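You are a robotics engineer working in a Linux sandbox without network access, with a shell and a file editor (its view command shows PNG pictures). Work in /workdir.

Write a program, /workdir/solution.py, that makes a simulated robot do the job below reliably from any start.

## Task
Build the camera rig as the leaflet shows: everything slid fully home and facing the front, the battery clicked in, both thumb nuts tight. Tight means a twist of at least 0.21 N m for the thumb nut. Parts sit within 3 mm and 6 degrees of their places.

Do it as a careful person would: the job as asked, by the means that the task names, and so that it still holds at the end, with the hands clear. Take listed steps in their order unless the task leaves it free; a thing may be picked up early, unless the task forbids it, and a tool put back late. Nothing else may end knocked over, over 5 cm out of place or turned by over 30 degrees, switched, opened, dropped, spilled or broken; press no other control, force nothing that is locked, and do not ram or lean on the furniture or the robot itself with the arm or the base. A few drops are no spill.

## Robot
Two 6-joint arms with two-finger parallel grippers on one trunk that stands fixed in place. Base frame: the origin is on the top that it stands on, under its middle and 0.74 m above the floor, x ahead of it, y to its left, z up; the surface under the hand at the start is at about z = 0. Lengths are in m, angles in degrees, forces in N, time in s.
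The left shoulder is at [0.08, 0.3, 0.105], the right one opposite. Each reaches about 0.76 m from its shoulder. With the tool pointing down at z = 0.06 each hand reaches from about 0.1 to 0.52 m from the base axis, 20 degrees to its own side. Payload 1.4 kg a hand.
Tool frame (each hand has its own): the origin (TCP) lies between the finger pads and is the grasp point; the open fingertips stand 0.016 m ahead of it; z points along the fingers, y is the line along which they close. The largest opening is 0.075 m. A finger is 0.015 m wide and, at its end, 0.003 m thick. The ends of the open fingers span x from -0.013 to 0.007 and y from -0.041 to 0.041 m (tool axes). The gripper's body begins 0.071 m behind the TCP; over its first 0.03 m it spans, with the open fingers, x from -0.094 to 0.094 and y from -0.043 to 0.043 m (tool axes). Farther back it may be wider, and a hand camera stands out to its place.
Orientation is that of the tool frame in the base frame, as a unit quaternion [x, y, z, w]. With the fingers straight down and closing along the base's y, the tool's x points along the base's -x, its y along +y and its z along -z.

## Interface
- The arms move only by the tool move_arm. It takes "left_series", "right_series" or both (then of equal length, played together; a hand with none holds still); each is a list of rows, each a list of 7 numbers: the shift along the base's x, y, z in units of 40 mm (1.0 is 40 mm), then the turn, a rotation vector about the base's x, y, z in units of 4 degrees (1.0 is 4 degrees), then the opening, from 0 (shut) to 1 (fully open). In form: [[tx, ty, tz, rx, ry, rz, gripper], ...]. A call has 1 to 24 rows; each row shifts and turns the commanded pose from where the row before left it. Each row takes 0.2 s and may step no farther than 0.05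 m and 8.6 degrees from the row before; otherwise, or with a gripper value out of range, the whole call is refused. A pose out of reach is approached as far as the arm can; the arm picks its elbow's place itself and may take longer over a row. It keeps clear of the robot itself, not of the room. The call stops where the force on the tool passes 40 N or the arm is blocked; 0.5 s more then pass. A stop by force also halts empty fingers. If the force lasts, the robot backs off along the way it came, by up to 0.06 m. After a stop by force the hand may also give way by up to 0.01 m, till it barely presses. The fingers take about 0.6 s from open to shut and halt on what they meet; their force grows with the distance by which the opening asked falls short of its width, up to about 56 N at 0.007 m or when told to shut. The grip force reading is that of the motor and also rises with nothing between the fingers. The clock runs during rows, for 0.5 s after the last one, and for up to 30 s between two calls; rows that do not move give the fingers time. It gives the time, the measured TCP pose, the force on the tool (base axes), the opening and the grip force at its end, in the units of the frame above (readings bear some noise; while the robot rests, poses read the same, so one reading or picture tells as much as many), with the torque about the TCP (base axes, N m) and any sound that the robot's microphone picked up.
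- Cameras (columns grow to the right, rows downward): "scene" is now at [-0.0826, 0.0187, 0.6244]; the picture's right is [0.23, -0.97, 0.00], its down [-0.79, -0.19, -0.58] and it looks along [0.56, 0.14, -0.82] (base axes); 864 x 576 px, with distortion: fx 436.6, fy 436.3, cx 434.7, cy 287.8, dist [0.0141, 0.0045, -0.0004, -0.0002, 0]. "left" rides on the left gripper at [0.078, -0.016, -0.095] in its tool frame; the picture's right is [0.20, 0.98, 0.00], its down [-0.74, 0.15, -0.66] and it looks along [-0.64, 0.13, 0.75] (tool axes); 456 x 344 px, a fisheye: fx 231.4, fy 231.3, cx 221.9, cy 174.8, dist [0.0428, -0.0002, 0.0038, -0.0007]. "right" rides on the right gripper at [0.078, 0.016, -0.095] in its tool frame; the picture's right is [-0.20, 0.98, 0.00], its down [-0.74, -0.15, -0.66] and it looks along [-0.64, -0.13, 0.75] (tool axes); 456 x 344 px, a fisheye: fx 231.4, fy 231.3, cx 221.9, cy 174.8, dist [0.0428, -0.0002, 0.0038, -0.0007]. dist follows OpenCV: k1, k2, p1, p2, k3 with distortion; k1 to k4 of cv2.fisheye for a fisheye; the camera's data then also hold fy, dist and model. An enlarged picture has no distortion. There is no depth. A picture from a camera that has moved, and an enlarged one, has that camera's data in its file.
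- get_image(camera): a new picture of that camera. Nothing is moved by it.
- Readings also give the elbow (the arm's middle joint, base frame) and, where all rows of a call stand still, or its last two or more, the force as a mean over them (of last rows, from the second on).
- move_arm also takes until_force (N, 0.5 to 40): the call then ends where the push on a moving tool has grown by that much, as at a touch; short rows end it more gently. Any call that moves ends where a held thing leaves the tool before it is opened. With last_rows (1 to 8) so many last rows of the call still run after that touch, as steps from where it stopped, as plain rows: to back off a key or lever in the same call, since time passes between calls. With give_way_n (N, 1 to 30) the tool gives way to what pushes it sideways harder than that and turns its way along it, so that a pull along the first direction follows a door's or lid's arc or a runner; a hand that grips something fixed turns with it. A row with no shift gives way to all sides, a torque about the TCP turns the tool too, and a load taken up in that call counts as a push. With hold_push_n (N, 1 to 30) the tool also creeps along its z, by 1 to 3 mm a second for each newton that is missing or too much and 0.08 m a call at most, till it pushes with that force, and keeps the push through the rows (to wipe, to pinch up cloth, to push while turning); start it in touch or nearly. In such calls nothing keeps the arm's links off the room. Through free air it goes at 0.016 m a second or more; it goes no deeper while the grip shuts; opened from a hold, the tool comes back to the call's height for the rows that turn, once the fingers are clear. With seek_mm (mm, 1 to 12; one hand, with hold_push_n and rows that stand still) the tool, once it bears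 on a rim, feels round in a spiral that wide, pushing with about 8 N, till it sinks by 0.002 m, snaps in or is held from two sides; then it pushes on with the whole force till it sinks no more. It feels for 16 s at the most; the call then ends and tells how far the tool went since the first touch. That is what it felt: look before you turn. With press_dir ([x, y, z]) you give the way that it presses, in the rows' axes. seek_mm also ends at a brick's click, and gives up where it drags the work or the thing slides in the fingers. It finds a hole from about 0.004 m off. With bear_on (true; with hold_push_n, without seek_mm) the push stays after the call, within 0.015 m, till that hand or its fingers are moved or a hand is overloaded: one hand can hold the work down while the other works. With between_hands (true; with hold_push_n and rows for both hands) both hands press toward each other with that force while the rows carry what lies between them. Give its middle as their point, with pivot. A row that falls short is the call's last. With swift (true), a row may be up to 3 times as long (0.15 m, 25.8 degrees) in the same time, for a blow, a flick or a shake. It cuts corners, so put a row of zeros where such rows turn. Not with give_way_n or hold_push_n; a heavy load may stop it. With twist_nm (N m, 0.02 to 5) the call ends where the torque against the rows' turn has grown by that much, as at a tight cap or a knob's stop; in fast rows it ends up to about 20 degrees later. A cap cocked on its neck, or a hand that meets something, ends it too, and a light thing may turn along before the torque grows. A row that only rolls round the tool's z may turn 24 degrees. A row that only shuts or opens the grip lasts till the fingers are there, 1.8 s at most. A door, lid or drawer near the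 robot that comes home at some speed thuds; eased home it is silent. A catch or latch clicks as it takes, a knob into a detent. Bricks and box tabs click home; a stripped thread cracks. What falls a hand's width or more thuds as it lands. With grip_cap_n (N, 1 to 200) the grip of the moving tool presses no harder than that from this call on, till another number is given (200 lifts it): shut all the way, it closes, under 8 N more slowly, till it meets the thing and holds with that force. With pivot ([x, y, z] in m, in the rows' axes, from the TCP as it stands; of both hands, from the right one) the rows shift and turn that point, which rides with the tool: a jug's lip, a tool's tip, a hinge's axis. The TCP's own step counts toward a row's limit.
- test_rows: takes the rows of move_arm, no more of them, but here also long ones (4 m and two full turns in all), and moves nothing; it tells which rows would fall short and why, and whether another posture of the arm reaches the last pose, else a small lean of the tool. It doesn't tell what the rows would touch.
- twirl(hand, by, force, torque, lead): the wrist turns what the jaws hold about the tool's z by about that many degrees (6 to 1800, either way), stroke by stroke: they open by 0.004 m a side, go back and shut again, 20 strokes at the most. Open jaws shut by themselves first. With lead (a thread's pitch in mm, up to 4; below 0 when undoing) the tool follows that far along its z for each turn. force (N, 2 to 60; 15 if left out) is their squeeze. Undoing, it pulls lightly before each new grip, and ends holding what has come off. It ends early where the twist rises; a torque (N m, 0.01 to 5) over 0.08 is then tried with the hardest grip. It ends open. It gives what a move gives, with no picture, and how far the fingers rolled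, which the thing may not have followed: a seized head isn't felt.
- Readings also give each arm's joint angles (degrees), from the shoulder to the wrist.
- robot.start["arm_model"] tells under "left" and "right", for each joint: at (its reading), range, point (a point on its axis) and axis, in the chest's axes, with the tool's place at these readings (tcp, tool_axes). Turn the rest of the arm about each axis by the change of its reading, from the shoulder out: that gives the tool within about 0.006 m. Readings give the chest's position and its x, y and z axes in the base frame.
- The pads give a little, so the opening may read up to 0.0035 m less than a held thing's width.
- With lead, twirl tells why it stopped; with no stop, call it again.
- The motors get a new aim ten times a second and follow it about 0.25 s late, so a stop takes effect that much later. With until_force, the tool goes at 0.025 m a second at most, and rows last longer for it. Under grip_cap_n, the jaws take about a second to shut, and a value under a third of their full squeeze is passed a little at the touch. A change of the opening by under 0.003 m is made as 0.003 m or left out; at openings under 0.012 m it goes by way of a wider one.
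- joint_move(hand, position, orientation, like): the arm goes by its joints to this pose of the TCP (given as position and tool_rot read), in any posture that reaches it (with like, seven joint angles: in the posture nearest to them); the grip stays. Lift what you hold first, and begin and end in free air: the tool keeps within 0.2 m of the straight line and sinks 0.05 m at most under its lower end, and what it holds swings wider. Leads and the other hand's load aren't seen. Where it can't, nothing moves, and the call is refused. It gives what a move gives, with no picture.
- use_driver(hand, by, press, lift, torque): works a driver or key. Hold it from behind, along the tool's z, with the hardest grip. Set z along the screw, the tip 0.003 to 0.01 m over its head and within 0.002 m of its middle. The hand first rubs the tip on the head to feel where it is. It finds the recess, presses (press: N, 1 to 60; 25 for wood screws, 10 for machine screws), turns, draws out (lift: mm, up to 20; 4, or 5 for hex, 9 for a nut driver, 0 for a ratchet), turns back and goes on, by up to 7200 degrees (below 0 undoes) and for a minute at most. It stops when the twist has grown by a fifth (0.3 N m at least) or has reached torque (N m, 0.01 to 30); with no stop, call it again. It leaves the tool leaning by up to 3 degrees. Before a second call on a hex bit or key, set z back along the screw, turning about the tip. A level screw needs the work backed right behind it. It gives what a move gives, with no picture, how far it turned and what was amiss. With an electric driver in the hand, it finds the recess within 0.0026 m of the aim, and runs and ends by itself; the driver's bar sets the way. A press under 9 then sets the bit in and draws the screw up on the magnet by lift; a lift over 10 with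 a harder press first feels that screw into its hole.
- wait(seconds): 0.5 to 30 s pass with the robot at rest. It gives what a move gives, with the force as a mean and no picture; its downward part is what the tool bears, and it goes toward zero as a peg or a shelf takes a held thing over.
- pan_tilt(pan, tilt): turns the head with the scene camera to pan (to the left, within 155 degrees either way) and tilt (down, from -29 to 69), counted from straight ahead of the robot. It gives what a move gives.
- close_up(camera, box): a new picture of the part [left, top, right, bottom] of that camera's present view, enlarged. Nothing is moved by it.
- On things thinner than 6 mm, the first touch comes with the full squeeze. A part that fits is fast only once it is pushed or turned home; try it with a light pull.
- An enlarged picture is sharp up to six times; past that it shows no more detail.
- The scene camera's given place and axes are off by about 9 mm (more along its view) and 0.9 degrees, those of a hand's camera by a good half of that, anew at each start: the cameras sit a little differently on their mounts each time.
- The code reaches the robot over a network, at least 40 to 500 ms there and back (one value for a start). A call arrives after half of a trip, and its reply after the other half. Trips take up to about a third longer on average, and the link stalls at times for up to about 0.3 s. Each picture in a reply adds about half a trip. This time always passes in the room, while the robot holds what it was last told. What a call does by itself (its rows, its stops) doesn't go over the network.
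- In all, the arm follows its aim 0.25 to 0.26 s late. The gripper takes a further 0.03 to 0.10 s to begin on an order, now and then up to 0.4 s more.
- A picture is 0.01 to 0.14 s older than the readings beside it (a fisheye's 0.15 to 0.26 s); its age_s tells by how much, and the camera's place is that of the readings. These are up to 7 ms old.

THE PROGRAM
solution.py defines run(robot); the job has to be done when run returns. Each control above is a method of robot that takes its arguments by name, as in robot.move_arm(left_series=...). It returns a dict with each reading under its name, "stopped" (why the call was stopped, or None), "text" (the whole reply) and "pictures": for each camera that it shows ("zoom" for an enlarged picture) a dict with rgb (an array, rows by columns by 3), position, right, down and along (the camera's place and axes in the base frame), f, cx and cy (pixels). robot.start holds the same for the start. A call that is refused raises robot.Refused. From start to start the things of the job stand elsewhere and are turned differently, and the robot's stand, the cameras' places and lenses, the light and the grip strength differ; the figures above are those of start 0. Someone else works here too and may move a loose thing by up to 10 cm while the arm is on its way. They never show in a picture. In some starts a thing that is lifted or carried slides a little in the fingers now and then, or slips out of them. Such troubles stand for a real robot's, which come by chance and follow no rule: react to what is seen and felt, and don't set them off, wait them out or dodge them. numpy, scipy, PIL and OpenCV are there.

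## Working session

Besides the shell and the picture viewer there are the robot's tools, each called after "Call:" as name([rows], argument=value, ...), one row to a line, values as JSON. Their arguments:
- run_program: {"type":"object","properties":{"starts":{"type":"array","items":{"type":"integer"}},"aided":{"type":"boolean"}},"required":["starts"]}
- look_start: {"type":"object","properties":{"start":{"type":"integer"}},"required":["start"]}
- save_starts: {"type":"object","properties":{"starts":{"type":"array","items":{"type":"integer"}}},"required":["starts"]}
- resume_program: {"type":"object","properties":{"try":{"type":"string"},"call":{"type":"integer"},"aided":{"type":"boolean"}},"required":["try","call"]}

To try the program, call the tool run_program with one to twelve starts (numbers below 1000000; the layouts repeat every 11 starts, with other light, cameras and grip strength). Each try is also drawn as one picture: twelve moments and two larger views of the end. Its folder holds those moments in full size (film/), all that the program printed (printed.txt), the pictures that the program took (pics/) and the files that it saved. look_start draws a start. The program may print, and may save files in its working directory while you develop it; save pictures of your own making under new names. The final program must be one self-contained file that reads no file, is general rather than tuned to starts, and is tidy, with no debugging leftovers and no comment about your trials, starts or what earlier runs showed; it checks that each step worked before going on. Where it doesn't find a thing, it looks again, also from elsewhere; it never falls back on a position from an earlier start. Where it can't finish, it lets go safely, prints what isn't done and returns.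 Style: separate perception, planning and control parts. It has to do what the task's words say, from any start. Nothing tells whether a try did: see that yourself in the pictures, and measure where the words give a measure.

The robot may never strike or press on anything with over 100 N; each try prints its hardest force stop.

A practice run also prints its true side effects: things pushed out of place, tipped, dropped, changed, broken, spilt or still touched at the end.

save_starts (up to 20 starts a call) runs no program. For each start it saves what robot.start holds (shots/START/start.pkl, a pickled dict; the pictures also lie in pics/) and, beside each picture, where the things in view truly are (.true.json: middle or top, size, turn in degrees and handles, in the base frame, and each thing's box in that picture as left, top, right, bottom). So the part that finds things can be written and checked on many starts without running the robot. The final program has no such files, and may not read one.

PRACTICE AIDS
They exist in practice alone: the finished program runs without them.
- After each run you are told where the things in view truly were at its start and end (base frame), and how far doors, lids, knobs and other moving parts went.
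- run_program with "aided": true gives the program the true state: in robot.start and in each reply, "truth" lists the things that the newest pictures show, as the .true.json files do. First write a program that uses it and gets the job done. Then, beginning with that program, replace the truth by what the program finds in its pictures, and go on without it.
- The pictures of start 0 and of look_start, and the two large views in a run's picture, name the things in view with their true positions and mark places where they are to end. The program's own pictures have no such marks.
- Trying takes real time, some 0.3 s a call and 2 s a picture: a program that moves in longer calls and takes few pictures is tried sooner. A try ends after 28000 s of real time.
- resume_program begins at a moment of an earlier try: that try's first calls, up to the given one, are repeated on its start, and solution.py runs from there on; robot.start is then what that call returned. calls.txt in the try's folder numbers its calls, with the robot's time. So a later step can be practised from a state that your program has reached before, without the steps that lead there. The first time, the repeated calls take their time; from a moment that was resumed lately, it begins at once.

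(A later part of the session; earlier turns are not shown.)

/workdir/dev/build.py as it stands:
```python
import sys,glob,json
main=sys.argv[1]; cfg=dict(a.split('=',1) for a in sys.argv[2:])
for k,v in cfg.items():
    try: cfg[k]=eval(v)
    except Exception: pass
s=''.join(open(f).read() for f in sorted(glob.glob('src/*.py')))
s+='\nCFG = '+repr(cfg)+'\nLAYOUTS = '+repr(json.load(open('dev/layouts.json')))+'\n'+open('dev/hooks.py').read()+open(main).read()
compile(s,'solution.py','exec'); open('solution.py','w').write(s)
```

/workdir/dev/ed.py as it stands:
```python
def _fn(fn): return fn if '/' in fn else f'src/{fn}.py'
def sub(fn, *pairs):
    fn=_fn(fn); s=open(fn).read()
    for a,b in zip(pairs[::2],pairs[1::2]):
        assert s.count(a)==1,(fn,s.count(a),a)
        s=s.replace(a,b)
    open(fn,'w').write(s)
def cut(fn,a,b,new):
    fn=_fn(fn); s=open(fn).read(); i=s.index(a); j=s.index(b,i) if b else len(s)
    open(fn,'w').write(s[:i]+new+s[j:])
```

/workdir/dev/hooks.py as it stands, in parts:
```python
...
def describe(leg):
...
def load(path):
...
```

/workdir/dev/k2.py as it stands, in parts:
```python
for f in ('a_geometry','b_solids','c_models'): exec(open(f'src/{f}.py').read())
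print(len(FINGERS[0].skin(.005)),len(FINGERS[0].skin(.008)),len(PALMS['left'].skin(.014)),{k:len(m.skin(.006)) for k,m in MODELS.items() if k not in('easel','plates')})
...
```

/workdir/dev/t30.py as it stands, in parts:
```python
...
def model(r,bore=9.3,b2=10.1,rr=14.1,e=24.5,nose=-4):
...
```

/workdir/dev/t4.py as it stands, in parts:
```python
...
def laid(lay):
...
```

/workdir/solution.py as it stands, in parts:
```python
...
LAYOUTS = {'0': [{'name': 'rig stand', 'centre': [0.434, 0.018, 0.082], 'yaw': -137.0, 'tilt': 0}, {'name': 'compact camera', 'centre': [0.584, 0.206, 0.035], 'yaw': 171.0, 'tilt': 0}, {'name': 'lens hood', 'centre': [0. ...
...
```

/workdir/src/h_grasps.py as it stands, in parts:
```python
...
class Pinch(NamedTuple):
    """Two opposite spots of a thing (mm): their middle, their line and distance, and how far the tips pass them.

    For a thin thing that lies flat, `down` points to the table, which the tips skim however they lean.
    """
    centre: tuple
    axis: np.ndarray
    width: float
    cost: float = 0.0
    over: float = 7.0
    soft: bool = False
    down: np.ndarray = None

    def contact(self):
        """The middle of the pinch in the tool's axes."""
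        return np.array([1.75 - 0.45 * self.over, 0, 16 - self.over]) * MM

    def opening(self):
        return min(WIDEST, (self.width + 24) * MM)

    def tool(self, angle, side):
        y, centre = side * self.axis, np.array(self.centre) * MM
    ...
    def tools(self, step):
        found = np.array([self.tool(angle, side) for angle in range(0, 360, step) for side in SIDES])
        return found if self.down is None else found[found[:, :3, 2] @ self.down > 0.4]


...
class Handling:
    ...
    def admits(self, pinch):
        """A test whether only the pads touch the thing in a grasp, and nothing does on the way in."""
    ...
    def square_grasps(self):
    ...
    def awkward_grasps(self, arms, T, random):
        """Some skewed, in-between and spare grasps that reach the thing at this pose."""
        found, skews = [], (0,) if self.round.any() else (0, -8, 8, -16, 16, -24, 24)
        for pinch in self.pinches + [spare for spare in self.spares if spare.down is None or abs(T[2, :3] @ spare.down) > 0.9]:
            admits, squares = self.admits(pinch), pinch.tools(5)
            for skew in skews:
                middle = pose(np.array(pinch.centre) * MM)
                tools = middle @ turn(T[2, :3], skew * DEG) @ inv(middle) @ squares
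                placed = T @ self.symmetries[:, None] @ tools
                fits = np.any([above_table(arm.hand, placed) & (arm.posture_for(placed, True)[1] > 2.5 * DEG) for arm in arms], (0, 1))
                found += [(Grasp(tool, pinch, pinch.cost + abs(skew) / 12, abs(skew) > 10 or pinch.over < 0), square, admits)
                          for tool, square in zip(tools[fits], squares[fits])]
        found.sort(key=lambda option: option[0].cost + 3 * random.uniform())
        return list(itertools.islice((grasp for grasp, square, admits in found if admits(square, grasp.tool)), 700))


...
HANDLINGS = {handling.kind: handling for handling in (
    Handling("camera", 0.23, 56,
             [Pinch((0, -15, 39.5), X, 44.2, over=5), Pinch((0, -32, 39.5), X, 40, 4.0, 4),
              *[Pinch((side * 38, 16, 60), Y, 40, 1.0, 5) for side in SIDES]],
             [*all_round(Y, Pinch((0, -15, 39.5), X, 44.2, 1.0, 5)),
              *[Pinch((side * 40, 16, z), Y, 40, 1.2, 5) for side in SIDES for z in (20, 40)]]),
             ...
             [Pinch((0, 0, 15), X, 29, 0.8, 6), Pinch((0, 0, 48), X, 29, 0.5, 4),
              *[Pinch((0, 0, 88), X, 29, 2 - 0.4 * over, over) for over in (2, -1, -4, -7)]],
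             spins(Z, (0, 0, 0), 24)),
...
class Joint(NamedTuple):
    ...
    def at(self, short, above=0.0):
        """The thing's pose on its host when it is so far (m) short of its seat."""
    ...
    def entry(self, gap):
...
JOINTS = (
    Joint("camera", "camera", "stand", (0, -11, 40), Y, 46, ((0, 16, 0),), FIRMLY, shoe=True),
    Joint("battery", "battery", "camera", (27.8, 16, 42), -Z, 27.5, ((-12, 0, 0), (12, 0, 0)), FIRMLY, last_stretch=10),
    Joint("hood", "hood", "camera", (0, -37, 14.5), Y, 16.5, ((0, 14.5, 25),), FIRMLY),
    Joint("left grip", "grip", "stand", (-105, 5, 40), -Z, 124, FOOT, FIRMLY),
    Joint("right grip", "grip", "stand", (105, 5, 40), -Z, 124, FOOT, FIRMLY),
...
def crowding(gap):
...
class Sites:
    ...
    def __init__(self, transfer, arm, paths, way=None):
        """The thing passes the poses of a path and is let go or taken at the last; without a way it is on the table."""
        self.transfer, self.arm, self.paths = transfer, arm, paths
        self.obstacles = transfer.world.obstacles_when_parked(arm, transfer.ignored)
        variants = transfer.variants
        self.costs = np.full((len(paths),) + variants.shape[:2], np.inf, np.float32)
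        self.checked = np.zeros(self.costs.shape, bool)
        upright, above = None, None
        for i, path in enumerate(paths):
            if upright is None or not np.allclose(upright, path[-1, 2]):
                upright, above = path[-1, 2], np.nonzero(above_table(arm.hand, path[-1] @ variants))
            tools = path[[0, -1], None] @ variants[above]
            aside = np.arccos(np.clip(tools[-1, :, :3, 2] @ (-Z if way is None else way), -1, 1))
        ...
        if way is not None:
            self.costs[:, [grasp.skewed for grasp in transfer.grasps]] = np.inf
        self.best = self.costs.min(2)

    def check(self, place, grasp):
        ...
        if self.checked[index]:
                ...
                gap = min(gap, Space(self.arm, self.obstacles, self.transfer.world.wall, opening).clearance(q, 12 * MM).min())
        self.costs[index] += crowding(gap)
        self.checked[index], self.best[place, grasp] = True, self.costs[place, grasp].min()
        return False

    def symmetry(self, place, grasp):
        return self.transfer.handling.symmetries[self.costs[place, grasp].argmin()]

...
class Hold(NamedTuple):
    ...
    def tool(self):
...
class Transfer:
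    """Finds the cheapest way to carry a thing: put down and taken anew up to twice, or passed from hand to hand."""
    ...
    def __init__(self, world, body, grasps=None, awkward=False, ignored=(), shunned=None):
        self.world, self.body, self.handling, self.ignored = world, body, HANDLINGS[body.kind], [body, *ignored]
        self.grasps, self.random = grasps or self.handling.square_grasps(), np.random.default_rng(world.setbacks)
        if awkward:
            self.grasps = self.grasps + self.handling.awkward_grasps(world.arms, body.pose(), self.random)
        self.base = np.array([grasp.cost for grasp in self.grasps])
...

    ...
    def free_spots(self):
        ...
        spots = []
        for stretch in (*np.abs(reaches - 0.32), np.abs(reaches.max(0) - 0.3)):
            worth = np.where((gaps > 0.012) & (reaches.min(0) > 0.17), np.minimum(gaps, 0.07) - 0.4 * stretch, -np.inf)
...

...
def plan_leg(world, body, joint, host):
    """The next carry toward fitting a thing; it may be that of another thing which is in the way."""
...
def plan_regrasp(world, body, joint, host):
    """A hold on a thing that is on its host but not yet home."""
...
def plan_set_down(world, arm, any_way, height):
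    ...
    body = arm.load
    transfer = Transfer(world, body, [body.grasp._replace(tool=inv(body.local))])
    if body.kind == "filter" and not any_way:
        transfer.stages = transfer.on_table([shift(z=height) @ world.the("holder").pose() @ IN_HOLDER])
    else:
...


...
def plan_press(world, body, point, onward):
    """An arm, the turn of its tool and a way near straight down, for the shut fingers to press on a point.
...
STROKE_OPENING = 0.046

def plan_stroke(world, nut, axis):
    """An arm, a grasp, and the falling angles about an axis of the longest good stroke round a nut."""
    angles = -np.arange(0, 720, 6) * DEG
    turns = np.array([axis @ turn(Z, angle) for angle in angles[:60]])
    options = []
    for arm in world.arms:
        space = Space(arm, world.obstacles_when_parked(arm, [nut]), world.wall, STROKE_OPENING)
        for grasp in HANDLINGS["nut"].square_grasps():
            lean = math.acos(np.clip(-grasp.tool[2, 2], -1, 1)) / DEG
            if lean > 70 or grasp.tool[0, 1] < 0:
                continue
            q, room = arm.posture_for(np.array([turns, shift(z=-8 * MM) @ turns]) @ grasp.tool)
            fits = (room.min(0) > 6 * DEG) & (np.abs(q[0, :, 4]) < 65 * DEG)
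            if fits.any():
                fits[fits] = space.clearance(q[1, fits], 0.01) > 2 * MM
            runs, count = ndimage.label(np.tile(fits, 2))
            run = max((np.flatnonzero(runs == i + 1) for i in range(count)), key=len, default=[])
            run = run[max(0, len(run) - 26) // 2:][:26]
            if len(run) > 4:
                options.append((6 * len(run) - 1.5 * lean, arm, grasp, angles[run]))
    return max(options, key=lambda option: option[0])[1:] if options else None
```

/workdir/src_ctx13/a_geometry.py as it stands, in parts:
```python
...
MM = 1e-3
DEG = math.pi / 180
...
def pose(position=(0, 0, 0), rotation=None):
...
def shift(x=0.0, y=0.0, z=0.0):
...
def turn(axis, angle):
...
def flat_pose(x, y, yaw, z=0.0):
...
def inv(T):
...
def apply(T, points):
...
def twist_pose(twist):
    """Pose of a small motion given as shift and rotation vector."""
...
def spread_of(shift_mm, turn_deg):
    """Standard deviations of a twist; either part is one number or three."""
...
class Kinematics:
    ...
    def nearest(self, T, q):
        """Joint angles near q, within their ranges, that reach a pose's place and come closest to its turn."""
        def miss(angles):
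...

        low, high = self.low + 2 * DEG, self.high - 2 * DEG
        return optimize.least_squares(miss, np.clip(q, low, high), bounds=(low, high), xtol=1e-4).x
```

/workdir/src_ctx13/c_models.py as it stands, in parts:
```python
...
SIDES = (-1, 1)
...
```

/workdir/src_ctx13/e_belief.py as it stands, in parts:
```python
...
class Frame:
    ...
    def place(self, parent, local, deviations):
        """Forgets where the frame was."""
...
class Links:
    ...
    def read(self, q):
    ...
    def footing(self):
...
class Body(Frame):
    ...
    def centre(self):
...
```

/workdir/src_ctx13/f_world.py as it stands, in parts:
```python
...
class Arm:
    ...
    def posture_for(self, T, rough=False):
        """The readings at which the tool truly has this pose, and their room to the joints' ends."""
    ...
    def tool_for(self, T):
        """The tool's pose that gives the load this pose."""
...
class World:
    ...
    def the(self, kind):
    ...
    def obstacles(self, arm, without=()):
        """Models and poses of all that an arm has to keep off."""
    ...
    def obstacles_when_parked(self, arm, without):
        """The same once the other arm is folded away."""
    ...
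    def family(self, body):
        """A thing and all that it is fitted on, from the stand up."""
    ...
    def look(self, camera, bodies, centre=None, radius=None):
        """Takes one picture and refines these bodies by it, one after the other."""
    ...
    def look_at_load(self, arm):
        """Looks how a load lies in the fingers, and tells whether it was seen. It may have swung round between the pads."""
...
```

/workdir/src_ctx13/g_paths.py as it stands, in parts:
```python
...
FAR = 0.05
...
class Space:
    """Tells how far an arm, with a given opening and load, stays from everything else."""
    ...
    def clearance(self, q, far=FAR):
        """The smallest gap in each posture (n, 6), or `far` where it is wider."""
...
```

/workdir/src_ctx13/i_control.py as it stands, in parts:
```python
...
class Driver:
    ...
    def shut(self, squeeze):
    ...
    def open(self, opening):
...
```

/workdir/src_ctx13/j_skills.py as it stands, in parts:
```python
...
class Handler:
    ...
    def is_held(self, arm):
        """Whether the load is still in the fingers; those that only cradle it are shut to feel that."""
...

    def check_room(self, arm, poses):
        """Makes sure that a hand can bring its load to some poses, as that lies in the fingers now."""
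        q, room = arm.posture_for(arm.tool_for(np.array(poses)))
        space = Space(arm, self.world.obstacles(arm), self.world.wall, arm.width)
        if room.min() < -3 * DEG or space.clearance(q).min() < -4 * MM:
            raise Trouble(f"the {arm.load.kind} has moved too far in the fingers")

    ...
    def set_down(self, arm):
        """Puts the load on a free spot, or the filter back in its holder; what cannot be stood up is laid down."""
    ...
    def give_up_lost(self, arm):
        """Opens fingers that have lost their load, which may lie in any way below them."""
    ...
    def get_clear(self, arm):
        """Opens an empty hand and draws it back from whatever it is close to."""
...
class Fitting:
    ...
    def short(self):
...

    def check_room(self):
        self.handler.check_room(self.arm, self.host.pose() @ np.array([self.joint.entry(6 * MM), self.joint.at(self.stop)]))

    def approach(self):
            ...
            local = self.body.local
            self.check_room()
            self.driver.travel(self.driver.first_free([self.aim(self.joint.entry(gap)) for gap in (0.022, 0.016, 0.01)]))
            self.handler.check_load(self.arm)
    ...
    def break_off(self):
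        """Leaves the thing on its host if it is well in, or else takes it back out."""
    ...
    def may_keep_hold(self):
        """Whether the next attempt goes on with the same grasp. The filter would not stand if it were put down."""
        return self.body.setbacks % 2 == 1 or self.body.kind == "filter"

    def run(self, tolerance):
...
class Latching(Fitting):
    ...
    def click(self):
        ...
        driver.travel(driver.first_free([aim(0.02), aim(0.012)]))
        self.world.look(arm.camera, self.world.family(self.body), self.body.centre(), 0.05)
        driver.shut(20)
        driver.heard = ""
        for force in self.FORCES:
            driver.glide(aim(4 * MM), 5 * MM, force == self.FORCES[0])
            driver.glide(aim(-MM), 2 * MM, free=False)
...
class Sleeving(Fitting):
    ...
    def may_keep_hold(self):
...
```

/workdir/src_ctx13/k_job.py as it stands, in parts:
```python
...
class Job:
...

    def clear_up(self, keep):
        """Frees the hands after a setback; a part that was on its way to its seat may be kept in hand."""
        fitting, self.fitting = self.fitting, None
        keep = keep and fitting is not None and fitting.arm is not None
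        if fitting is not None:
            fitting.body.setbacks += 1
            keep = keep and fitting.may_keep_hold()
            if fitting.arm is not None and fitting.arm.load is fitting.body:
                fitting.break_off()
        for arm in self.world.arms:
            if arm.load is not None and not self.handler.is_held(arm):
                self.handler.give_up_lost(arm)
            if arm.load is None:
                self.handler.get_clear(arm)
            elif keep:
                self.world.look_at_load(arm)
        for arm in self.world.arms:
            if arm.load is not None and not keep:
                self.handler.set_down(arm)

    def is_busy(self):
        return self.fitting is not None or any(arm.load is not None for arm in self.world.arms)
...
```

```bash
cd /workdir && sed -n '/^242 ===== left grip/,/===== right grip/p' runs/078_start135/log.txt | grep -vE "slide_to|SAVED" | cut -c1-170 | head -90; grep -E "plan_leg|=====|TROUBLE|accept" runs/078_start135/log.txt | tail -n +14 | cut -c1-120 | head -40
```

```text
242 ===== left grip cpu 58 15:12:25
242   plan_leg NONE
242 TROUBLE no grasp takes the grip to its seat
242 ===== left grip cpu 59 15:12:26
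245   go_to_lookout 39 left [0.72 0.34 0.27]
247      see l grip 0.99 346mm [-14.1 2.5 -0.0 -0.1 0.5 0.3] WIDE
247   bear_out grip ok
247   plan_leg grip l(0, 0, 88)S80deg cost 14.3 put [ 0.07 -0.12]
249   overlook True
251      see l grip 1.06 221mm [-2.0 1.7 0.5 0.3 0.1 -1.0] 
253      see l grip 1.06 228mm [-0.7 0.8 -0.8 0.0 0.4 -0.1] 
256 TROUBLE the fingers do not get to the grip
256 ===== left grip cpu 60 15:12:47
257   plan_leg grip l(0, 0, 88)S80deg cost 14.6 put [ 0.07 -0.12]
259   overlook True
261      see l grip 1.03 217mm [-0.3 0.2 0.2 0.2 0.1 0.5] 
263      see l grip 1.04 228mm [-0.8 0.4 -0.2 -0.0 0.2 0.0] 
266   reach [4.7 -0.7 0.6 0.1 0.2 0.0]
267 TROUBLE the fingers have missed the grip
267 ===== left grip cpu 61 15:13:01
270   plan_leg grip l(0, 0, 88)S80deg cost 15.1 put [ 0.07 -0.12]
272   overlook True
274      see l grip 0.89 231mm [9.8 -9.7 0.2 -0.1 -0.0 0.3] WIDE
276      see l grip 0.91 206mm [-5.5 -2.8 0.9 0.2 -0.0 -1.6] 
276 TROUBLE a pose is out of the left arm's reach
276 ===== left grip cpu 62 15:13:14
277   plan_leg NONE
277 TROUBLE no grasp takes the grip to its seat
277 ===== left grip cpu 62 15:13:15
278   go_to_lookout 38 left [0.68 0.35 0.21]
280      see l grip 0.04 351mm [2.0 1.5 0.2 0.2 -0.2 0.2]  BAD
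280   lose grip
280   bear_out grip lost
281   trials l grip 
282   trials l grip 
282   search left missing ['grip'] cpu 63
283   go_to_lookout 40 left [0.35 0.28 0.18]
284      see l bar 1.12 1145mm [1.9 -1.0 -0.4 -0.1 -0.3 -0.0] 
284      see l nut 0.89 174mm [1.9 0.2 -0.3 0.2 0.0 0.4] 
284      see l microphone 0.93 271mm [-0.7 1.2 0.6 -0.1 0.1 -0.4] 
284      see l stand 0.95 1715mm [-0.5 0.4 -0.0 -0.0 -0.1 0.2] 
284      see l nut 0.70 171mm [0.1 -0.1 -0.0 0.1 -0.1 0.1] 
284      see l filter 0.81 223mm [-2.9 0.7 0.0 0.0 -0.0 -7.2] WIDE
284      see l holder 0.86 483mm [0.6 1.1 0.0 0.0 0.0 0.4] 
284      see l windshield 0.83 85mm [0.1 -0.0 0.1 0.0 -0.0 -1.1] 
285   trials l grip [F201/3 g0.31 f0.42 e-11] [F231/3 g0.28 f0.36 e-16] [F161/3 g0.24 f0.27 e-19]
286   trials l grip 
287   trials l grip 
288   trials l grip [F201/3 g0.30 f0.42 e-11] [F231/3 g0.27 f0.33 e-18] [F257/3 g0.20 f0.24 e-22]
289   trials l grip [F164/3 g0.24 f0.26 e-19]
289   search left missing ['grip'] cpu 64
296   trials s grip 
299   trials s grip 
300   trials s grip [F466/3 g0.26 f0.33 e-18] [F442/1 g0.22 f0.34 e-18] [F451/1 g0.21 f0.35 e-18]
301   trials s grip [F467/3 g0.27 f0.36 e-17] [F484/3 g0.26 f0.40 e-15] [F465/1 g0.25 f0.33 e-19]
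302   trials s grip 
302   search scene missing ['grip'] cpu 66
304   go_to_lookout 40 left [0.47 0.26 0.19]
305      see l nut 1.16 144mm [3.3 -1.7 -0.5 -0.0 -0.3 0.2] 
305      see l bar 0.91 1166mm [-0.1 0.5 1.6 0.2 0.0 -0.1] 
305   search left missing ['grip'] cpu 67
305   plan_leg grip l(0, 0, 48)40deg cost 1.1 seat
308      see l grip 0.95 343mm [0.5 0.0 -1.9 0.2 -0.2 -0.3] 
308      see l light 1.07 829mm [-0.8 0.4 0.5 -0.5 -0.0 -0.1] 
309   trials l grip 
309   search left missing ['grip'] cpu 67
309   overlook True
311      see l grip 1.05 336mm [0.7 3.7 1.2 0.2 0.0 0.1] 
313      see l grip 1.11 271mm [-0.5 0.1 -0.4 -0.0 0.2 0.1] 
316   reach [0.3 1.8 0.2 -0.3 -0.0 0.1]
317   seize 28.3/29 57.8
319      see l grip 1.10 233mm [-0.4 0.6 0.6 0.9 0.3 0.0] 
319   check_load [1.4 0.1 1.5 -0.2 -1.0 0.2]
322      see l grip 0.98 241mm [-0.2 -0.1 0.1 0.1 0.1 -0.0] 
326      see l grip 0.98 236mm [-0.1 -0.2 0.0 -0.1 0.0 -0.0] 
326      see s grip 1.26 116mm [0.5 0.6 0.1 0.1 -0.0 -0.0] 
326   check_load [1.4 0.1 1.6 -0.2 -1.0 0.2]
327      see l stand 1.19 136mm [-0.3 -0.1 -0.3 0.0 -0.0 0.0] 
327      see l grip 0.92 239mm [0.1 0.1 -0.3 -0.1 -0.2 -0.0] 
328      see l stand 1.24 141mm [-0.2 -0.0 -0.2 0.0 -0.1 0.0] 
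328      see l grip 1.04 134mm [-0.2 -0.1 0.0 -0.1 0.3 0.0] 
329      see s stand 1.32 191mm [-1.1 -0.9 0.2 -0.0 0.0 0.1] 
329      see s grip 1.28 114mm [0.1 0.2 0.0 0.2 -0.0 -0.0] 
331      see l stand 1.31 88mm [-0.1 0.1 -0.0 0.0 -0.0 0.0] 
331      see l grip 0.99 114mm [-0.2 -0.2 0.0 -0.1 0.1 -0.0] 
332      see s stand 1.36 221mm [0.2 -0.5 -0.3 -0.0 -0.1 0.0] 
332      see s grip 1.25 118mm [0.2 0.4 -0.2 0.1 -0.0 0.0] 
332   approach [[0.1, -0.2, 130.1]] doubt [0.5 0.6 0.6 0.5 0.4 1.1]
337   home_in 0.37
339      see l stand 1.35 82mm [1.3 0.6 0.2 0.0 -0.0 -0.0] 
88   accept hood T2/0 cert 16 [0.73 0.28 0.02]
91 ===== camera cpu 42 15:07:37
102   plan_leg camera l(0, -15, 39.5)40deg cost 1.1 seat
136 ===== battery cpu 47 15:09:01
136   plan_leg battery l(0, 0, 37.5)30deg cost 0.4 seat
181 TROUBLE the left arm was stopped: stopped in row 7 (left hand): the force on the tool passed its limit at 40 N (the 
186 ===== hood cpu 51 15:10:41
186   plan_leg hood l(-26, 0, 38)50deg cost 6.1 put [0.5 0.3]
188   plan_leg hood l(-26, 0, 38)50deg cost 6.1 put [0.5 0.3]
211   plan_leg hood l(0, 0, 25)40deg cost 1.1 seat
242 ===== left grip cpu 58 15:12:25
242   plan_leg NONE
242 TROUBLE no grasp takes the grip to its seat
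242 ===== left grip cpu 59 15:12:26
247   plan_leg grip l(0, 0, 88)S80deg cost 14.3 put [ 0.07 -0.12]
256 TROUBLE the fingers do not get to the grip
256 ===== left grip cpu 60 15:12:47
257   plan_leg grip l(0, 0, 88)S80deg cost 14.6 put [ 0.07 -0.12]
267 TROUBLE the fingers have missed the grip
267 ===== left grip cpu 61 15:13:01
270   plan_leg grip l(0, 0, 88)S80deg cost 15.1 put [ 0.07 -0.12]
276 TROUBLE a pose is out of the left arm's reach
276 ===== left grip cpu 62 15:13:14
277   plan_leg NONE
277 TROUBLE no grasp takes the grip to its seat
277 ===== left grip cpu 62 15:13:15
305   plan_leg grip l(0, 0, 48)40deg cost 1.1 seat
363 ===== right grip cpu 71 15:16:12
456 TROUBLE the grip is not to be found
456 ===== right grip cpu 100 15:18:47
550 TROUBLE the grip is not to be found
550 ===== right grip cpu 136 15:21:33
641 TROUBLE the grip is not to be found
641 ===== right grip cpu 166 15:23:47
733 TROUBLE the grip is not to be found
733 ===== right grip cpu 198 15:26:19
832 TROUBLE the grip is not to be found
832 ===== right grip cpu 230 15:28:56
928 TROUBLE the grip is not to be found
928 ===== right grip cpu 261 15:31:15
```

View /workdir/runs/078_start135/film.png

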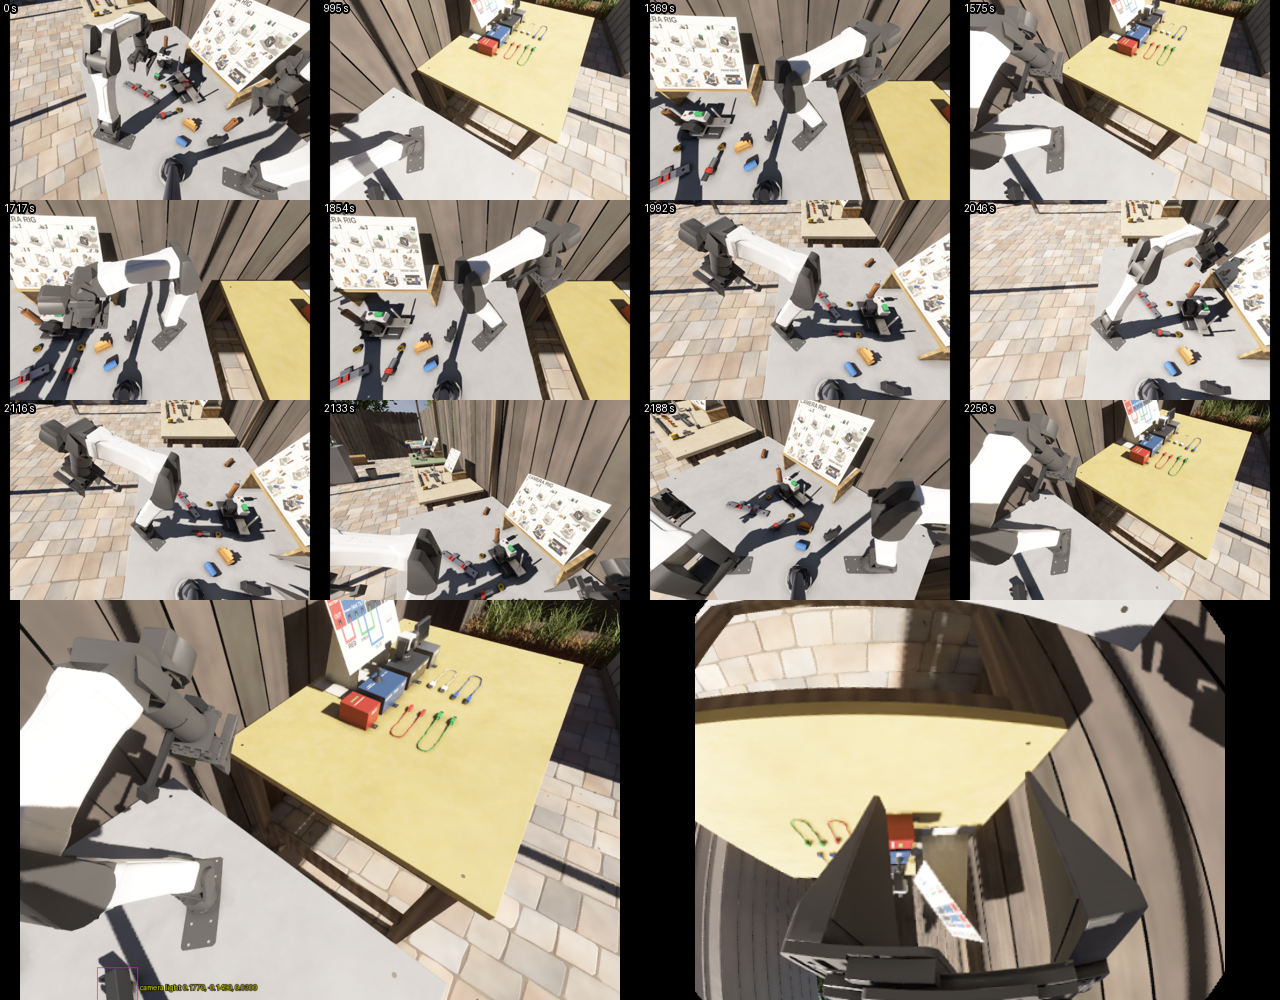

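```bash
cd /workdir && cat > /tmp/t1.py <<'E'
exec(open('dev/c1.py').read())
job=load('/workdir/runs/078_start135/state_hood.pkl'); w=job.world
b=max((b for b in w.bodies if b.kind=='grip'),key=lambda b:b.centre()[0]); print(b.centre())
b.place(None,flat_pose(.819,.283,0),np.zeros(6))
arm=w.arms[0]; print(arm.links.footing(), arm.links.errors/DEG, arm.tool.local)
H=HANDLINGS['grip']
sp=Space(arm,w.obstacles_when_parked(arm,[b]),w.wall,0.045)
for z in (80,85,88,91):
  for over in (9,6,3,0):
    p=Pinch((0,0,z),Y,29,0,over); adm=H.admits(p); out=[]
    for a in range(0,360,5):
      for side in SIDES:
        T=b.pose()@p.tool(a,side)
        q,room=arm.posture_for(T)
        if room>-2*DEG: out.append(f"{np.arccos(-T[2,2])/DEG:.0f}{'u' if T[2,0]>0 else 'd'} r{room/DEG:.0f} c{sp.clearance(q[None])[0]/MM:.0f}{'' if adm(p.tool(a,side),p.tool(a,side)) else 'X'} e{q[2]/DEG:.0f}")
    print(z,over,' | '.join(out))
E
python3 /tmp/t1.py; sed -n '/^class Space/,/^class Router/p' src/g_paths.py; sed -n 100,112p src/c_models.py; python3 dev/sh.py 078_start135 400 251 253 261 263 274 276
```

```text
[0.84 0.28 0.05]
[[ 1.    0.   -0.02 -0.01]
 [-0.    1.   -0.   -0.  ]
 [ 0.02  0.    1.   -0.  ]
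 [ 0.    0.    0.    1.  ]] [-0.05  0.24 -0.3  -2.69 -0.1   2.18  0.    0.05  0.01  0.53  1.18  0.01] [[ 1. -0.  0. -0.]
 [ 0.  1. -0. -0.]
 [-0.  0.  1. -0.]
 [ 0.  0.  0.  1.]]
80 9 90d r10 c-28 e39 | 85d r7 c-18 e33 | 110d r7 c-61 e32 | 105d r10 c-54 e39 | 100d r11 c-47 e42 | 95d r11 c-38 e42
80 6 90d r11 c-27 e42 | 85d r9 c-16 e36 | 80d r3 c-5 e21 | 115d r3 c-68 e21 | 110d r9 c-61 e36 | 105d r11 c-54 e42 | 100d r12 c-46 e44 | 95d r12 c-37 e44
80 3 90d r12 c-26 e45 | 85d r10 c-15 e39 | 80d r5 c-3 e27 | 115d r6 c-68 e29 | 110d r10 c-61 e40 | 105d r12 c-53 e45 | 100d r13 c-45 e47 | 95d r13 c-36 e47
80 0 90d r13 c-24 e47 | 85d r11 c-13 e42 | 80d r7 c-2 e32 | 115d r8 c-68 e34 | 110d r11 c-61 e43 | 105d r13 c-53 e47 | 100d r14 c-44 e50 | 95d r14 c-35 e49
85 9 90d r10 c-23 e39 | 85d r7 c-13 e32 | 110d r8 c-56 e33 | 105d r10 c-49 e39 | 100d r11 c-42 e42 | 95d r11 c-33 e42
85 6 90d r11 c-22 e42 | 85d r9 c-11 e36 | 80d r2 c-0 e19 | 115d r4 c-63 e24 | 110d r9 c-56 e37 | 105d r11 c-49 e42 | 100d r12 c-41 e45 | 95d r12 c-32 e44
85 3 90d r12 c-21 e44 | 85d r10 c-10 e39 | 80d r5 c2 e26 | 115d r7 c-63 e30 | 110d r11 c-56 e40 | 105d r12 c-48 e45 | 100d r13 c-40 e47 | 95d r13 c-31 e47
85 0 90d r13 c-19 e47 | 85d r11 c-8 e41 | 80d r7 c3 e31 | 115d r8 c-63 e35 | 110d r12 c-56 e43 | 105d r14 c-48 e48 | 100d r14 c-39 e50 | 95d r14 c-30 e49
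88 9 90d r10 c-20 e39 | 85d r7 c-10 e32 | 110d r8 c-53 e33 | 105d r10 c-46 e39 | 100d r11 c-39 e42 | 95d r11 c-30 e42
88 6 90d r11 c-19 e42 | 85d r8 c-8 e35 | 80d r-1 c3 e16 | 115d r5 c-60 e25 | 110d r9 c-53 e37 | 105d r11 c-46 e43 | 100d r12 c-38 e45 | 95d r12 c-29 e44
88 3 90d r12 c-18 e44 | 85d r10 c-7 e38 | 80d r5 c5 e25 | 115d r7 c-60 e31 | 110d r11 c-53 e41 | 105d r13 c-45 e45 | 100d r13 c-37 e47 | 95d r13 c-28 e47
88 0 90d r13 c-16 e47 | 85d r11 c-5 e41 | 80d r6 c6 e30 | 115d r9 c-60 e35 | 110d r12 c-53 e44 | 105d r14 c-45 e48 | 100d r14 c-36 e50 | 95d r14 c-27 e49
91 9 90d r10 c-17 e39 | 85d r7 c-7 e31 | 110d r8 c-50 e34 | 105d r10 c-43 e40 | 100d r11 c-36 e42 | 95d r11 c-27 e42
91 6 90d r11 c-16 e41 | 85d r8 c-5 e35 | 115d r5 c-57 e26 | 110d r9 c-50 e38 | 105d r12 c-43 e43 | 100d r12 c-35 e45 | 95d r12 c-26 e44
91 3 90d r12 c-15 e44 | 85d r10 c-4 e38 | 80d r4 c8 e24 | 115d r7 c-57 e32 | 110d r11 c-50 e41 | 105d r13 c-42 e46 | 100d r13 c-34 e47 | 95d r13 c-25 e47
91 0 90d r13 c-13 e46 | 85d r11 c-2 e41 | 80d r6 c9 e29 | 115d r9 c-57 e36 | 110d r12 c-50 e44 | 105d r14 c-42 e48 | 100d r14 c-33 e50 | 95d r14 c-24 e49
class Space:
    """Tells how far an arm, with a given opening and load, stays from everything else."""

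    def __init__(self, arm, obstacles, wall, opening, load=None):
        self.arm, self.wall = arm, wall
        self.obstacles = [(distance_field(model, T), apply(T, model.centre), model.radius) for model, T in obstacles]
        parts = [(finger.skin(7 * MM) + side * opening / 2 * Y, 0.0) for side, finger in zip(SIDES, FINGERS)]
        parts.append((PALMS[arm.hand].skin(14 * MM), 4 * MM))
        if load is not None:
            parts.append((apply(load[1], load[0].skin(7 * MM)), 0.0))
        self.points = np.vstack([points for points, _ in parts])
        self.pads = np.concatenate([np.full(len(points), pad) for points, pad in parts])
        self.centres = (self.points.min(1) + self.points.max(1)) / 2
        self.radii = np.linalg.norm(self.points - self.centres[:, None], axis=2).max(1) + self.pads
        counts = (0, 6, 2, 6, 2, 2)
        self.bead_limb = np.repeat(np.arange(6), counts)
        self.bead_share = np.concatenate([(np.arange(n) + 1) / n for n in counts if n])[:, None]
        self.bead_radii = Kinematics.LIMB_RADII[self.bead_limb] + 5 * MM

    def narrow(self, gaps, tools, centres, distance):
        """Lowers the gaps to those that the hand and its load leave to a distance field."""
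        rough = distance(centres, gaps.max() + self.radii) - self.radii
        postures, groups = np.nonzero(rough < gaps[:, None])
        if len(postures):
            points = self.points[groups] @ tools[postures, :3, :3].transpose(0, 2, 1) + tools[postures, None, :3, 3]
            np.minimum.at(gaps, postures, distance(points, gaps.max() + 4 * MM).min(1) - self.pads[groups])

    def height(self, q):
        """About how far the hand and its load stay above the table."""
        tools = self.arm.true_tool(q)
        return (tools[:, 2, :3] @ self.centres.T - 0.5 * self.radii).min(1) + tools[:, 2, 3]

    def clearance(self, q, far=FAR):
        """The smallest gap in each posture (n, 6), or `far` where it is wider."""
        tools, read = self.arm.true_tool(q), self.arm.kinematics.tool(q)
        centres, read_centres = [self.centres @ T[:, :3, :3].transpose(0, 2, 1) + T[:, None, :3, 3] for T in (tools, read)]
        limbs = self.arm.kinematics.limbs(q)
        beads = limbs[:, self.bead_limb, 0] * (1 - self.bead_share) + limbs[:, self.bead_limb, 1] * self.bead_share
        everything = np.concatenate([beads, centres], 1).reshape(-1, 3)
        low, high = everything.min(0), everything.max(0)
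        fields = [lambda points, _: points[..., 2], lambda points, _: points @ self.wall[:3] + self.wall[3]]
        fields += [field for field, middle, radius in self.obstacles
                   if np.linalg.norm(middle - np.clip(middle, low, high)) < radius + far + 0.06]
        gaps = np.full(len(q), far)
        for distance in fields:
            np.minimum(gaps, (distance(beads, far + 0.06) - self.bead_radii).min(1), out=gaps)
            self.narrow(gaps, tools, centres, distance)
        for zone in KEEP_OUT:
            self.narrow(gaps, read, read_centres, distance_field(zone, np.eye(4)))
        for limb in (0, 1):
            start, along = limbs[:, None, limb, 0], limbs[:, None, limb, 1] - limbs[:, None, limb, 0]
            share = np.clip(((centres - start) * along).sum(2) / (along * along).sum(2), 0, 1)[..., None]
            own = np.linalg.norm(centres - start - share * along, axis=2) - Kinematics.LIMB_RADII[limb]
            np.minimum(gaps, (own - 0.7 * self.radii).min(1), out=gaps)
        return gaps


class Router:
    return Model([Block(tip + bend + kink, STEEL, 0), Block(kink + middle, STEEL, 0),
                  Block(middle + root, STEEL, drawn=False), Block(section(-50, -96, 24) + plate, STEEL, drawn=False)])


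def make_palm(hand):
    """The gripper's body and its camera, in the tool's axes."""
    y = -17 if hand == "left" else 17
    return Model([box((-96, 7), 43, (-91, -62), STEEL, drawn=False), box((-96, -70), 16, (-116, -88), STEEL, drawn=False),
                  Drum((-44, 0, -88), (-44, 0, -196), 30, STEEL, drawn=False),
                  Drum((-20, y / 2, -120), (80, y, -108), 7, STEEL, drawn=False),
                  Drum((85, y - 15, -106), (85, y + 15, -106), 17, STEEL, drawn=False)])
```

View /workdir/out/a.png

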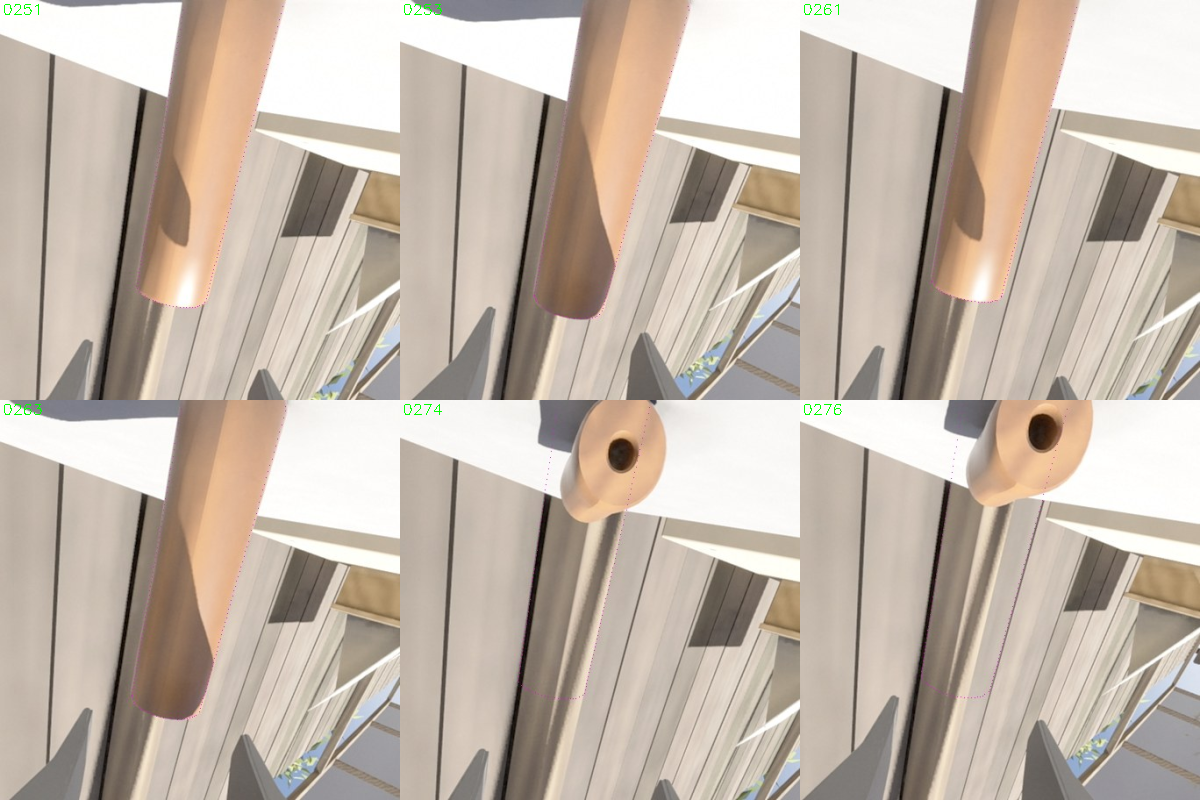

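```bash
cd /workdir && python3 - <<'E'
exec(open('dev/ed.py').read())
sub('h_grasps','''    For a thin thing that lies flat, `down` points to the table, which the tips skim however they lean.
''','''    A weak pinch only serves to bring a thing nearer.
    For a thin thing that lies flat, `down` points to the table, which the tips skim however they lean.
''','''    down: np.ndarray = None
''','''    down: np.ndarray = None
    weak: bool = False
''',
'''for angle in range(0, 360, step) for side in SIDES])''','''for angle in np.arange(0, 360, step) for side in SIDES])''',
'''pinch.tools(5)
            for skew''','''pinch.tools(2 if pinch.weak else 5)
            for skew''',
'''abs(skew) > 10 or pinch.over < 0), square''','''abs(skew) > 10), square''',
'''              *[Pinch((0, 0, 88), X, 29, 2 - 0.4 * over, over) for over in (2, -1, -4, -7)]],''',
'''              *[Pinch((0, 0, z), X, 29, 2.5 - 0.3 * over + 0.1 * (z - 92), over, weak=True) for z in (92, 96) for over in (7, 4, 1)]],''',
'''            self.costs[:, [grasp.skewed for grasp in transfer.grasps]] = np.inf''',
'''            self.costs[:, [grasp.skewed or grasp.pinch.weak for grasp in transfer.grasps]] = np.inf''',
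'''        self.transfer, self.arm, self.paths = transfer, arm, paths
''','''        self.transfer, self.arm, self.paths, self.way = transfer, arm, paths, way
''',
'''        self.costs[index] += crowding(gap)
''','''        self.costs[index] += crowding(gap) + (0 if self.way is None else self.brittleness(tools, self.transfer.grasps[grasp]))
''',
'''    def symmetry(self, place, grasp):
''','''    def brittleness(self, tools, grasp):
        """The cost of some tool poses getting out of reach if the load swings a little between the pads."""
        pads = pose(grasp.pinch.contact())
        swung = np.array([tools @ pads @ turn(Y, side * 5 * DEG) @ inv(pads) for side in SIDES])
        return 1.2 * np.clip(1 - self.arm.posture_for(swung)[1].min() / (6 * DEG), 0, 1)

    def symmetry(self, place, grasp):
''',
'''        self.grasps, self.random = grasps or self.handling.square_grasps(), np.random.default_rng(world.setbacks)
''','''        self.grasps, self.random = grasps or self.handling.square_grasps(), np.random.default_rng(world.setbacks)
        self.rings = (0.32, 0.5) if awkward else (0.32,)
''',
'''        for stretch in (*np.abs(reaches - 0.32), np.abs(reaches.max(0) - 0.3)):''',
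'''        for stretch in (*[np.abs(reach - ring) for reach in reaches for ring in self.rings], np.abs(reaches.max(0) - 0.3)):''',
'''    transfer = Transfer(world, body, [body.grasp._replace(tool=inv(body.local))])
''','''    transfer = Transfer(world, body, [body.grasp._replace(tool=inv(body.local))])
    transfer.rings = (0.32, 0.5)
''')
cut('h_grasps','def plan_stroke',None,'''def plan_stroke(world, nut, axis):
    """An arm, a grasp, and the falling angles about an axis of the longest good stroke round a nut."""
    angles = -np.arange(0, 720, 6) * DEG
    turns = np.array([axis @ turn(Z, angle) for angle in angles[:60]])
    options = []
    for arm in world.arms:
        space = Space(arm, world.obstacles_when_parked(arm, [nut]), world.wall, STROKE_OPENING)
        for grasp in HANDLINGS["nut"].square_grasps():
            lean = math.acos(np.clip(-grasp.tool[2, 2], -1, 1)) / DEG
            if lean > 70 or grasp.tool[0, 1] < 0:
                continue
            q, room = arm.posture_for(np.array([turns, shift(z=-8 * MM) @ turns]) @ grasp.tool)
            fits, gaps = (room.min(0) > 6 * DEG) & (np.abs(q[0, :, 4]) < 65 * DEG), np.full(len(turns), -FAR)
            if fits.any():
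                gaps[fits] = space.clearance(q[1, fits], 0.01)
            for gap, penalty in ((2 * MM, 0), (0.5 * MM, 25), (-1.5 * MM, 90)):
                runs, count = ndimage.label(np.tile(gaps > gap, 2))
                run = max((np.flatnonzero(runs == i + 1) for i in range(count)), key=len, default=[])
                run = run[max(0, len(run) - 26) // 2:][:26]
                if len(run) > 4:
                    options.append((6 * len(run) - 1.5 * lean - penalty, arm, grasp, angles[run]))
    return max(options, key=lambda option: option[0])[1:] if options else None
''')
sub('a_geometry','''        low, high = self.low + 2 * DEG, self.high - 2 * DEG
        return optimize''','''        low, high = self.low + 2 * DEG, self.high - 2 * DEG
        low[2] = max(low[2], min(q[2], 32 * DEG))
        return optimize''','''within their ranges, that reach a pose's place and come closest to its turn."""''','''within their ranges and not at full stretch, that reach a place and come closest to a turn."""''')
sub('j_skills','''    def check_room(self, arm, poses):
        """Makes sure that a hand can bring its load to some poses, as that lies in the fingers now."""
        q, room = arm.posture_for(arm.tool_for(np.array(poses)))
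        space = Space(arm, self.world.obstacles(arm), self.world.wall, arm.width)
        if room.min() < -3 * DEG or space.clearance(q).min() < -4 * MM:
            raise''','''    def has_room(self, arm, poses):
        """Whether a hand can bring its load to some poses, as that lies in the fingers now."""
        q, room = arm.posture_for(arm.tool_for(np.array(poses)))
        space = Space(arm, self.world.obstacles(arm), self.world.wall, arm.width)
        return room.min() > -DEG and space.clearance(q).min() > -4 * MM

    def check_room(self, arm, poses):
        if not self.has_room(arm, poses):
            raise''',
'''    def check_room(self):
        self.handler.check_room(self.arm, self.host.pose() @ np.array([self.joint.entry(6 * MM), self.joint.at(self.stop)]))
''','''    def way_in(self):
        return self.host.pose() @ np.array([self.joint.entry(6 * MM), self.joint.at(self.stop)])
''',
'''            self.check_room()
            self.driver.travel''','''            self.handler.check_room(self.arm, self.way_in())
            self.driver.travel''',
'''        self.check_room()
        self.driver.glide''','''        self.handler.check_room(self.arm, self.way_in())
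        self.driver.glide''',
'''        return self.body.setbacks % 2 == 1 or self.body.kind == "filter"
''','''        patience = 4 if self.body.kind == "filter" else 2
        return self.arm.load is self.body and self.body.setbacks % patience > 0 and self.handler.has_room(self.arm, self.way_in())
''',
'''        self.world.look(arm.camera, self.world.family(self.body), self.body.centre(), 0.05)
        driver.shut(20)
''','''        self.world.look(arm.camera, self.world.family(self.body), self.body.centre(), 0.05)
        if self.short() < 1.5 * MM:
            return
        driver.shut(20)
''')
cut('k_job','    def clear_up','    def is_busy','''    def clear_up(self, keep):
        """Frees the hands after a setback; a part that was on its way to its seat may be kept in hand."""
        fitting, self.fitting = self.fitting, None
        if fitting is not None:
            fitting.body.setbacks += 1
            if fitting.arm is not None and fitting.arm.load is fitting.body:
                fitting.break_off()
        for arm in self.world.arms:
            if arm.load is not None and not self.handler.is_held(arm):
                self.handler.give_up_lost(arm)
            if arm.load is None:
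                self.handler.get_clear(arm)
        for arm in self.world.arms:
            if arm.load is not None and not (keep and fitting is not None and fitting.arm is arm
                                             and self.world.look_at_load(arm) and fitting.may_keep_hold()):
                self.handler.set_down(arm)

''')
sub('j_skills','''        return self.arm.load is self.body and self.body.setbacks % patience''','''        return self.body.setbacks % patience''')
E
cat > dev/t42.py <<'E'
# whole-job planning coverage: layouts x calibrations, stand jitter.  usage: t42.py seed jitter_m layouts
exec(open('/workdir/dev/t4.py').read().split("if __name__")[0])
rng=np.random.default_rng(int(sys.argv[1])); jit=float(sys.argv[2]); cals=pickle.load(open('dev/cals.pkl','rb'))[7:]
own=len(sys.argv)>4
for k in sys.argv[3].split(','):
    w=laid(LAYOUTS[k]); ci=int(k) if own else rng.integers(len(cals))
    for a,(B,e) in zip(w.arms,cals[ci]): a.links.base.local=B; a.links.errors=e
    d=rng.uniform(-jit,jit,2); M=shift(*d)@pose((.43,.1,0))@turn(Z,rng.uniform(-4,4)*jit)@pose((-.43,-.1,0))
    for b in w.bodies: b.place(None,M@b.pose(),np.zeros(6))
    notes=[]; t0=time.time()
    for j in JOINTS:
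        host=w.the(j.host); seat=apply(host.pose(),np.array(j.seat)*MM)
        b=min((b for b in w.bodies if b.kind==j.kind and b.joint is None),key=lambda b:np.linalg.norm(b.centre()-seat)); out=[]; c=b.centre()
        for _ in range(6):
            leg=plan_leg(w,b,j,host); out.append(describe(leg))
            if leg is None or leg.seat_symmetry is not None: break
            leg.body.place(None,leg.goal,np.zeros(6))
        if len(out)>2 or leg is None or leg.taker or leg.cost>4.5: notes.append(f'{j.name} {c.round(2)}: '+' | '.join(out))
        b.place(host,j.at(j.last_stretch*MM)@twist_pose(rng.normal(size=6)*spread_of(.6,.4)),np.zeros(6)); b.joint=j
        if j.kind=='battery' and plan_press(w,b,apply(b.pose(),b.model.high*Z),host.pose()[:3,:3]@Y) is None: notes.append('NO PRESS')
        if j.kind=='nut':
            p=plan_stroke(w,b,host.pose()@j.at(7*MM))
            if p is None or len(p[2])<9: notes.append(f'{j.name} STROKE {p and 6*len(p[2])-6}')
        if plan_regrasp(w,b,j,host) is None: notes.append(f'{j.name} NO REGRASP')
        b.place(host,j.at(0)@twist_pose(rng.normal(size=6)*spread_of(.6,.4)),np.zeros(6))
    print(f'L{k} cal{ci} d{(d/MM).round()} stand {w.the("stand").centre()[:2].round(3)} {time.time()-t0:.0f}s',*notes,sep='\n    ',flush=True)
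E
(python3 dev/t42.py 0 0 0,1,2,3,4,5 own > /tmp/o1 2>&1 & python3 dev/t42.py 0 0 6,7,8,9,10 own > /tmp/o2 2>&1; wait); cat /tmp/o1 /tmp/o2
```

```text
L0 cal0 d[0. 0.] stand [0.43 0.02] 20s
L1 cal1 d[0. 0.] stand [0.43 0.11] 37s
    filter [ 0.48 -0.12  0.03]: filter r(0, 0, 33)55deg cost 6.9 PASS
L2 cal2 d[0. 0.] stand [0.48 0.17] 12s
L3 cal3 d[0. 0.] stand [0.46 0.05] 12s
L4 cal4 d[0. 0.] stand [0.43 0.2 ] 15s
L5 cal5 d[0. 0.] stand [0.43 0.3 ] 11s
    windshield [ 0.48 -0.11  0.02]: windshield r(0, -2, 15.5)5deg cost 5.8 seat
L6 cal6 d[0. 0.] stand [0.41 0.16] 16s
L7 cal7 d[0. 0.] stand [0.54 0.11] 11s
L8 cal8 d[0. 0.] stand [ 0.45 -0.18] 17s
L9 cal9 d[0. 0.] stand [0.4  0.09] 19s
L10 cal10 d[0. 0.] stand [0.43 0.05] 12s
```

```bash
cd /workdir && (for s in 1 2 3 4; do python3 dev/t42.py $s 0.035 0,1,2,3,4,5,6,7,8,9,10; done > /tmp/o3 2>&1 &) ; python3 dev/build.py dev/m10.py state=078_start135/state_hood.pkl until="right grip" setbacks=6; grep SAVED runs/078_start135/log.txt | head; grep SAVED runs/078_start139/log.txt | tail -3
```

```text
91 SAVED start
136 SAVED camera
172 SAVED click172
186 SAVED battery
242 SAVED hood
363 SAVED left grip
506 SAVED tighten506
506 SAVED tighten506
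506 SAVED tighten506
```

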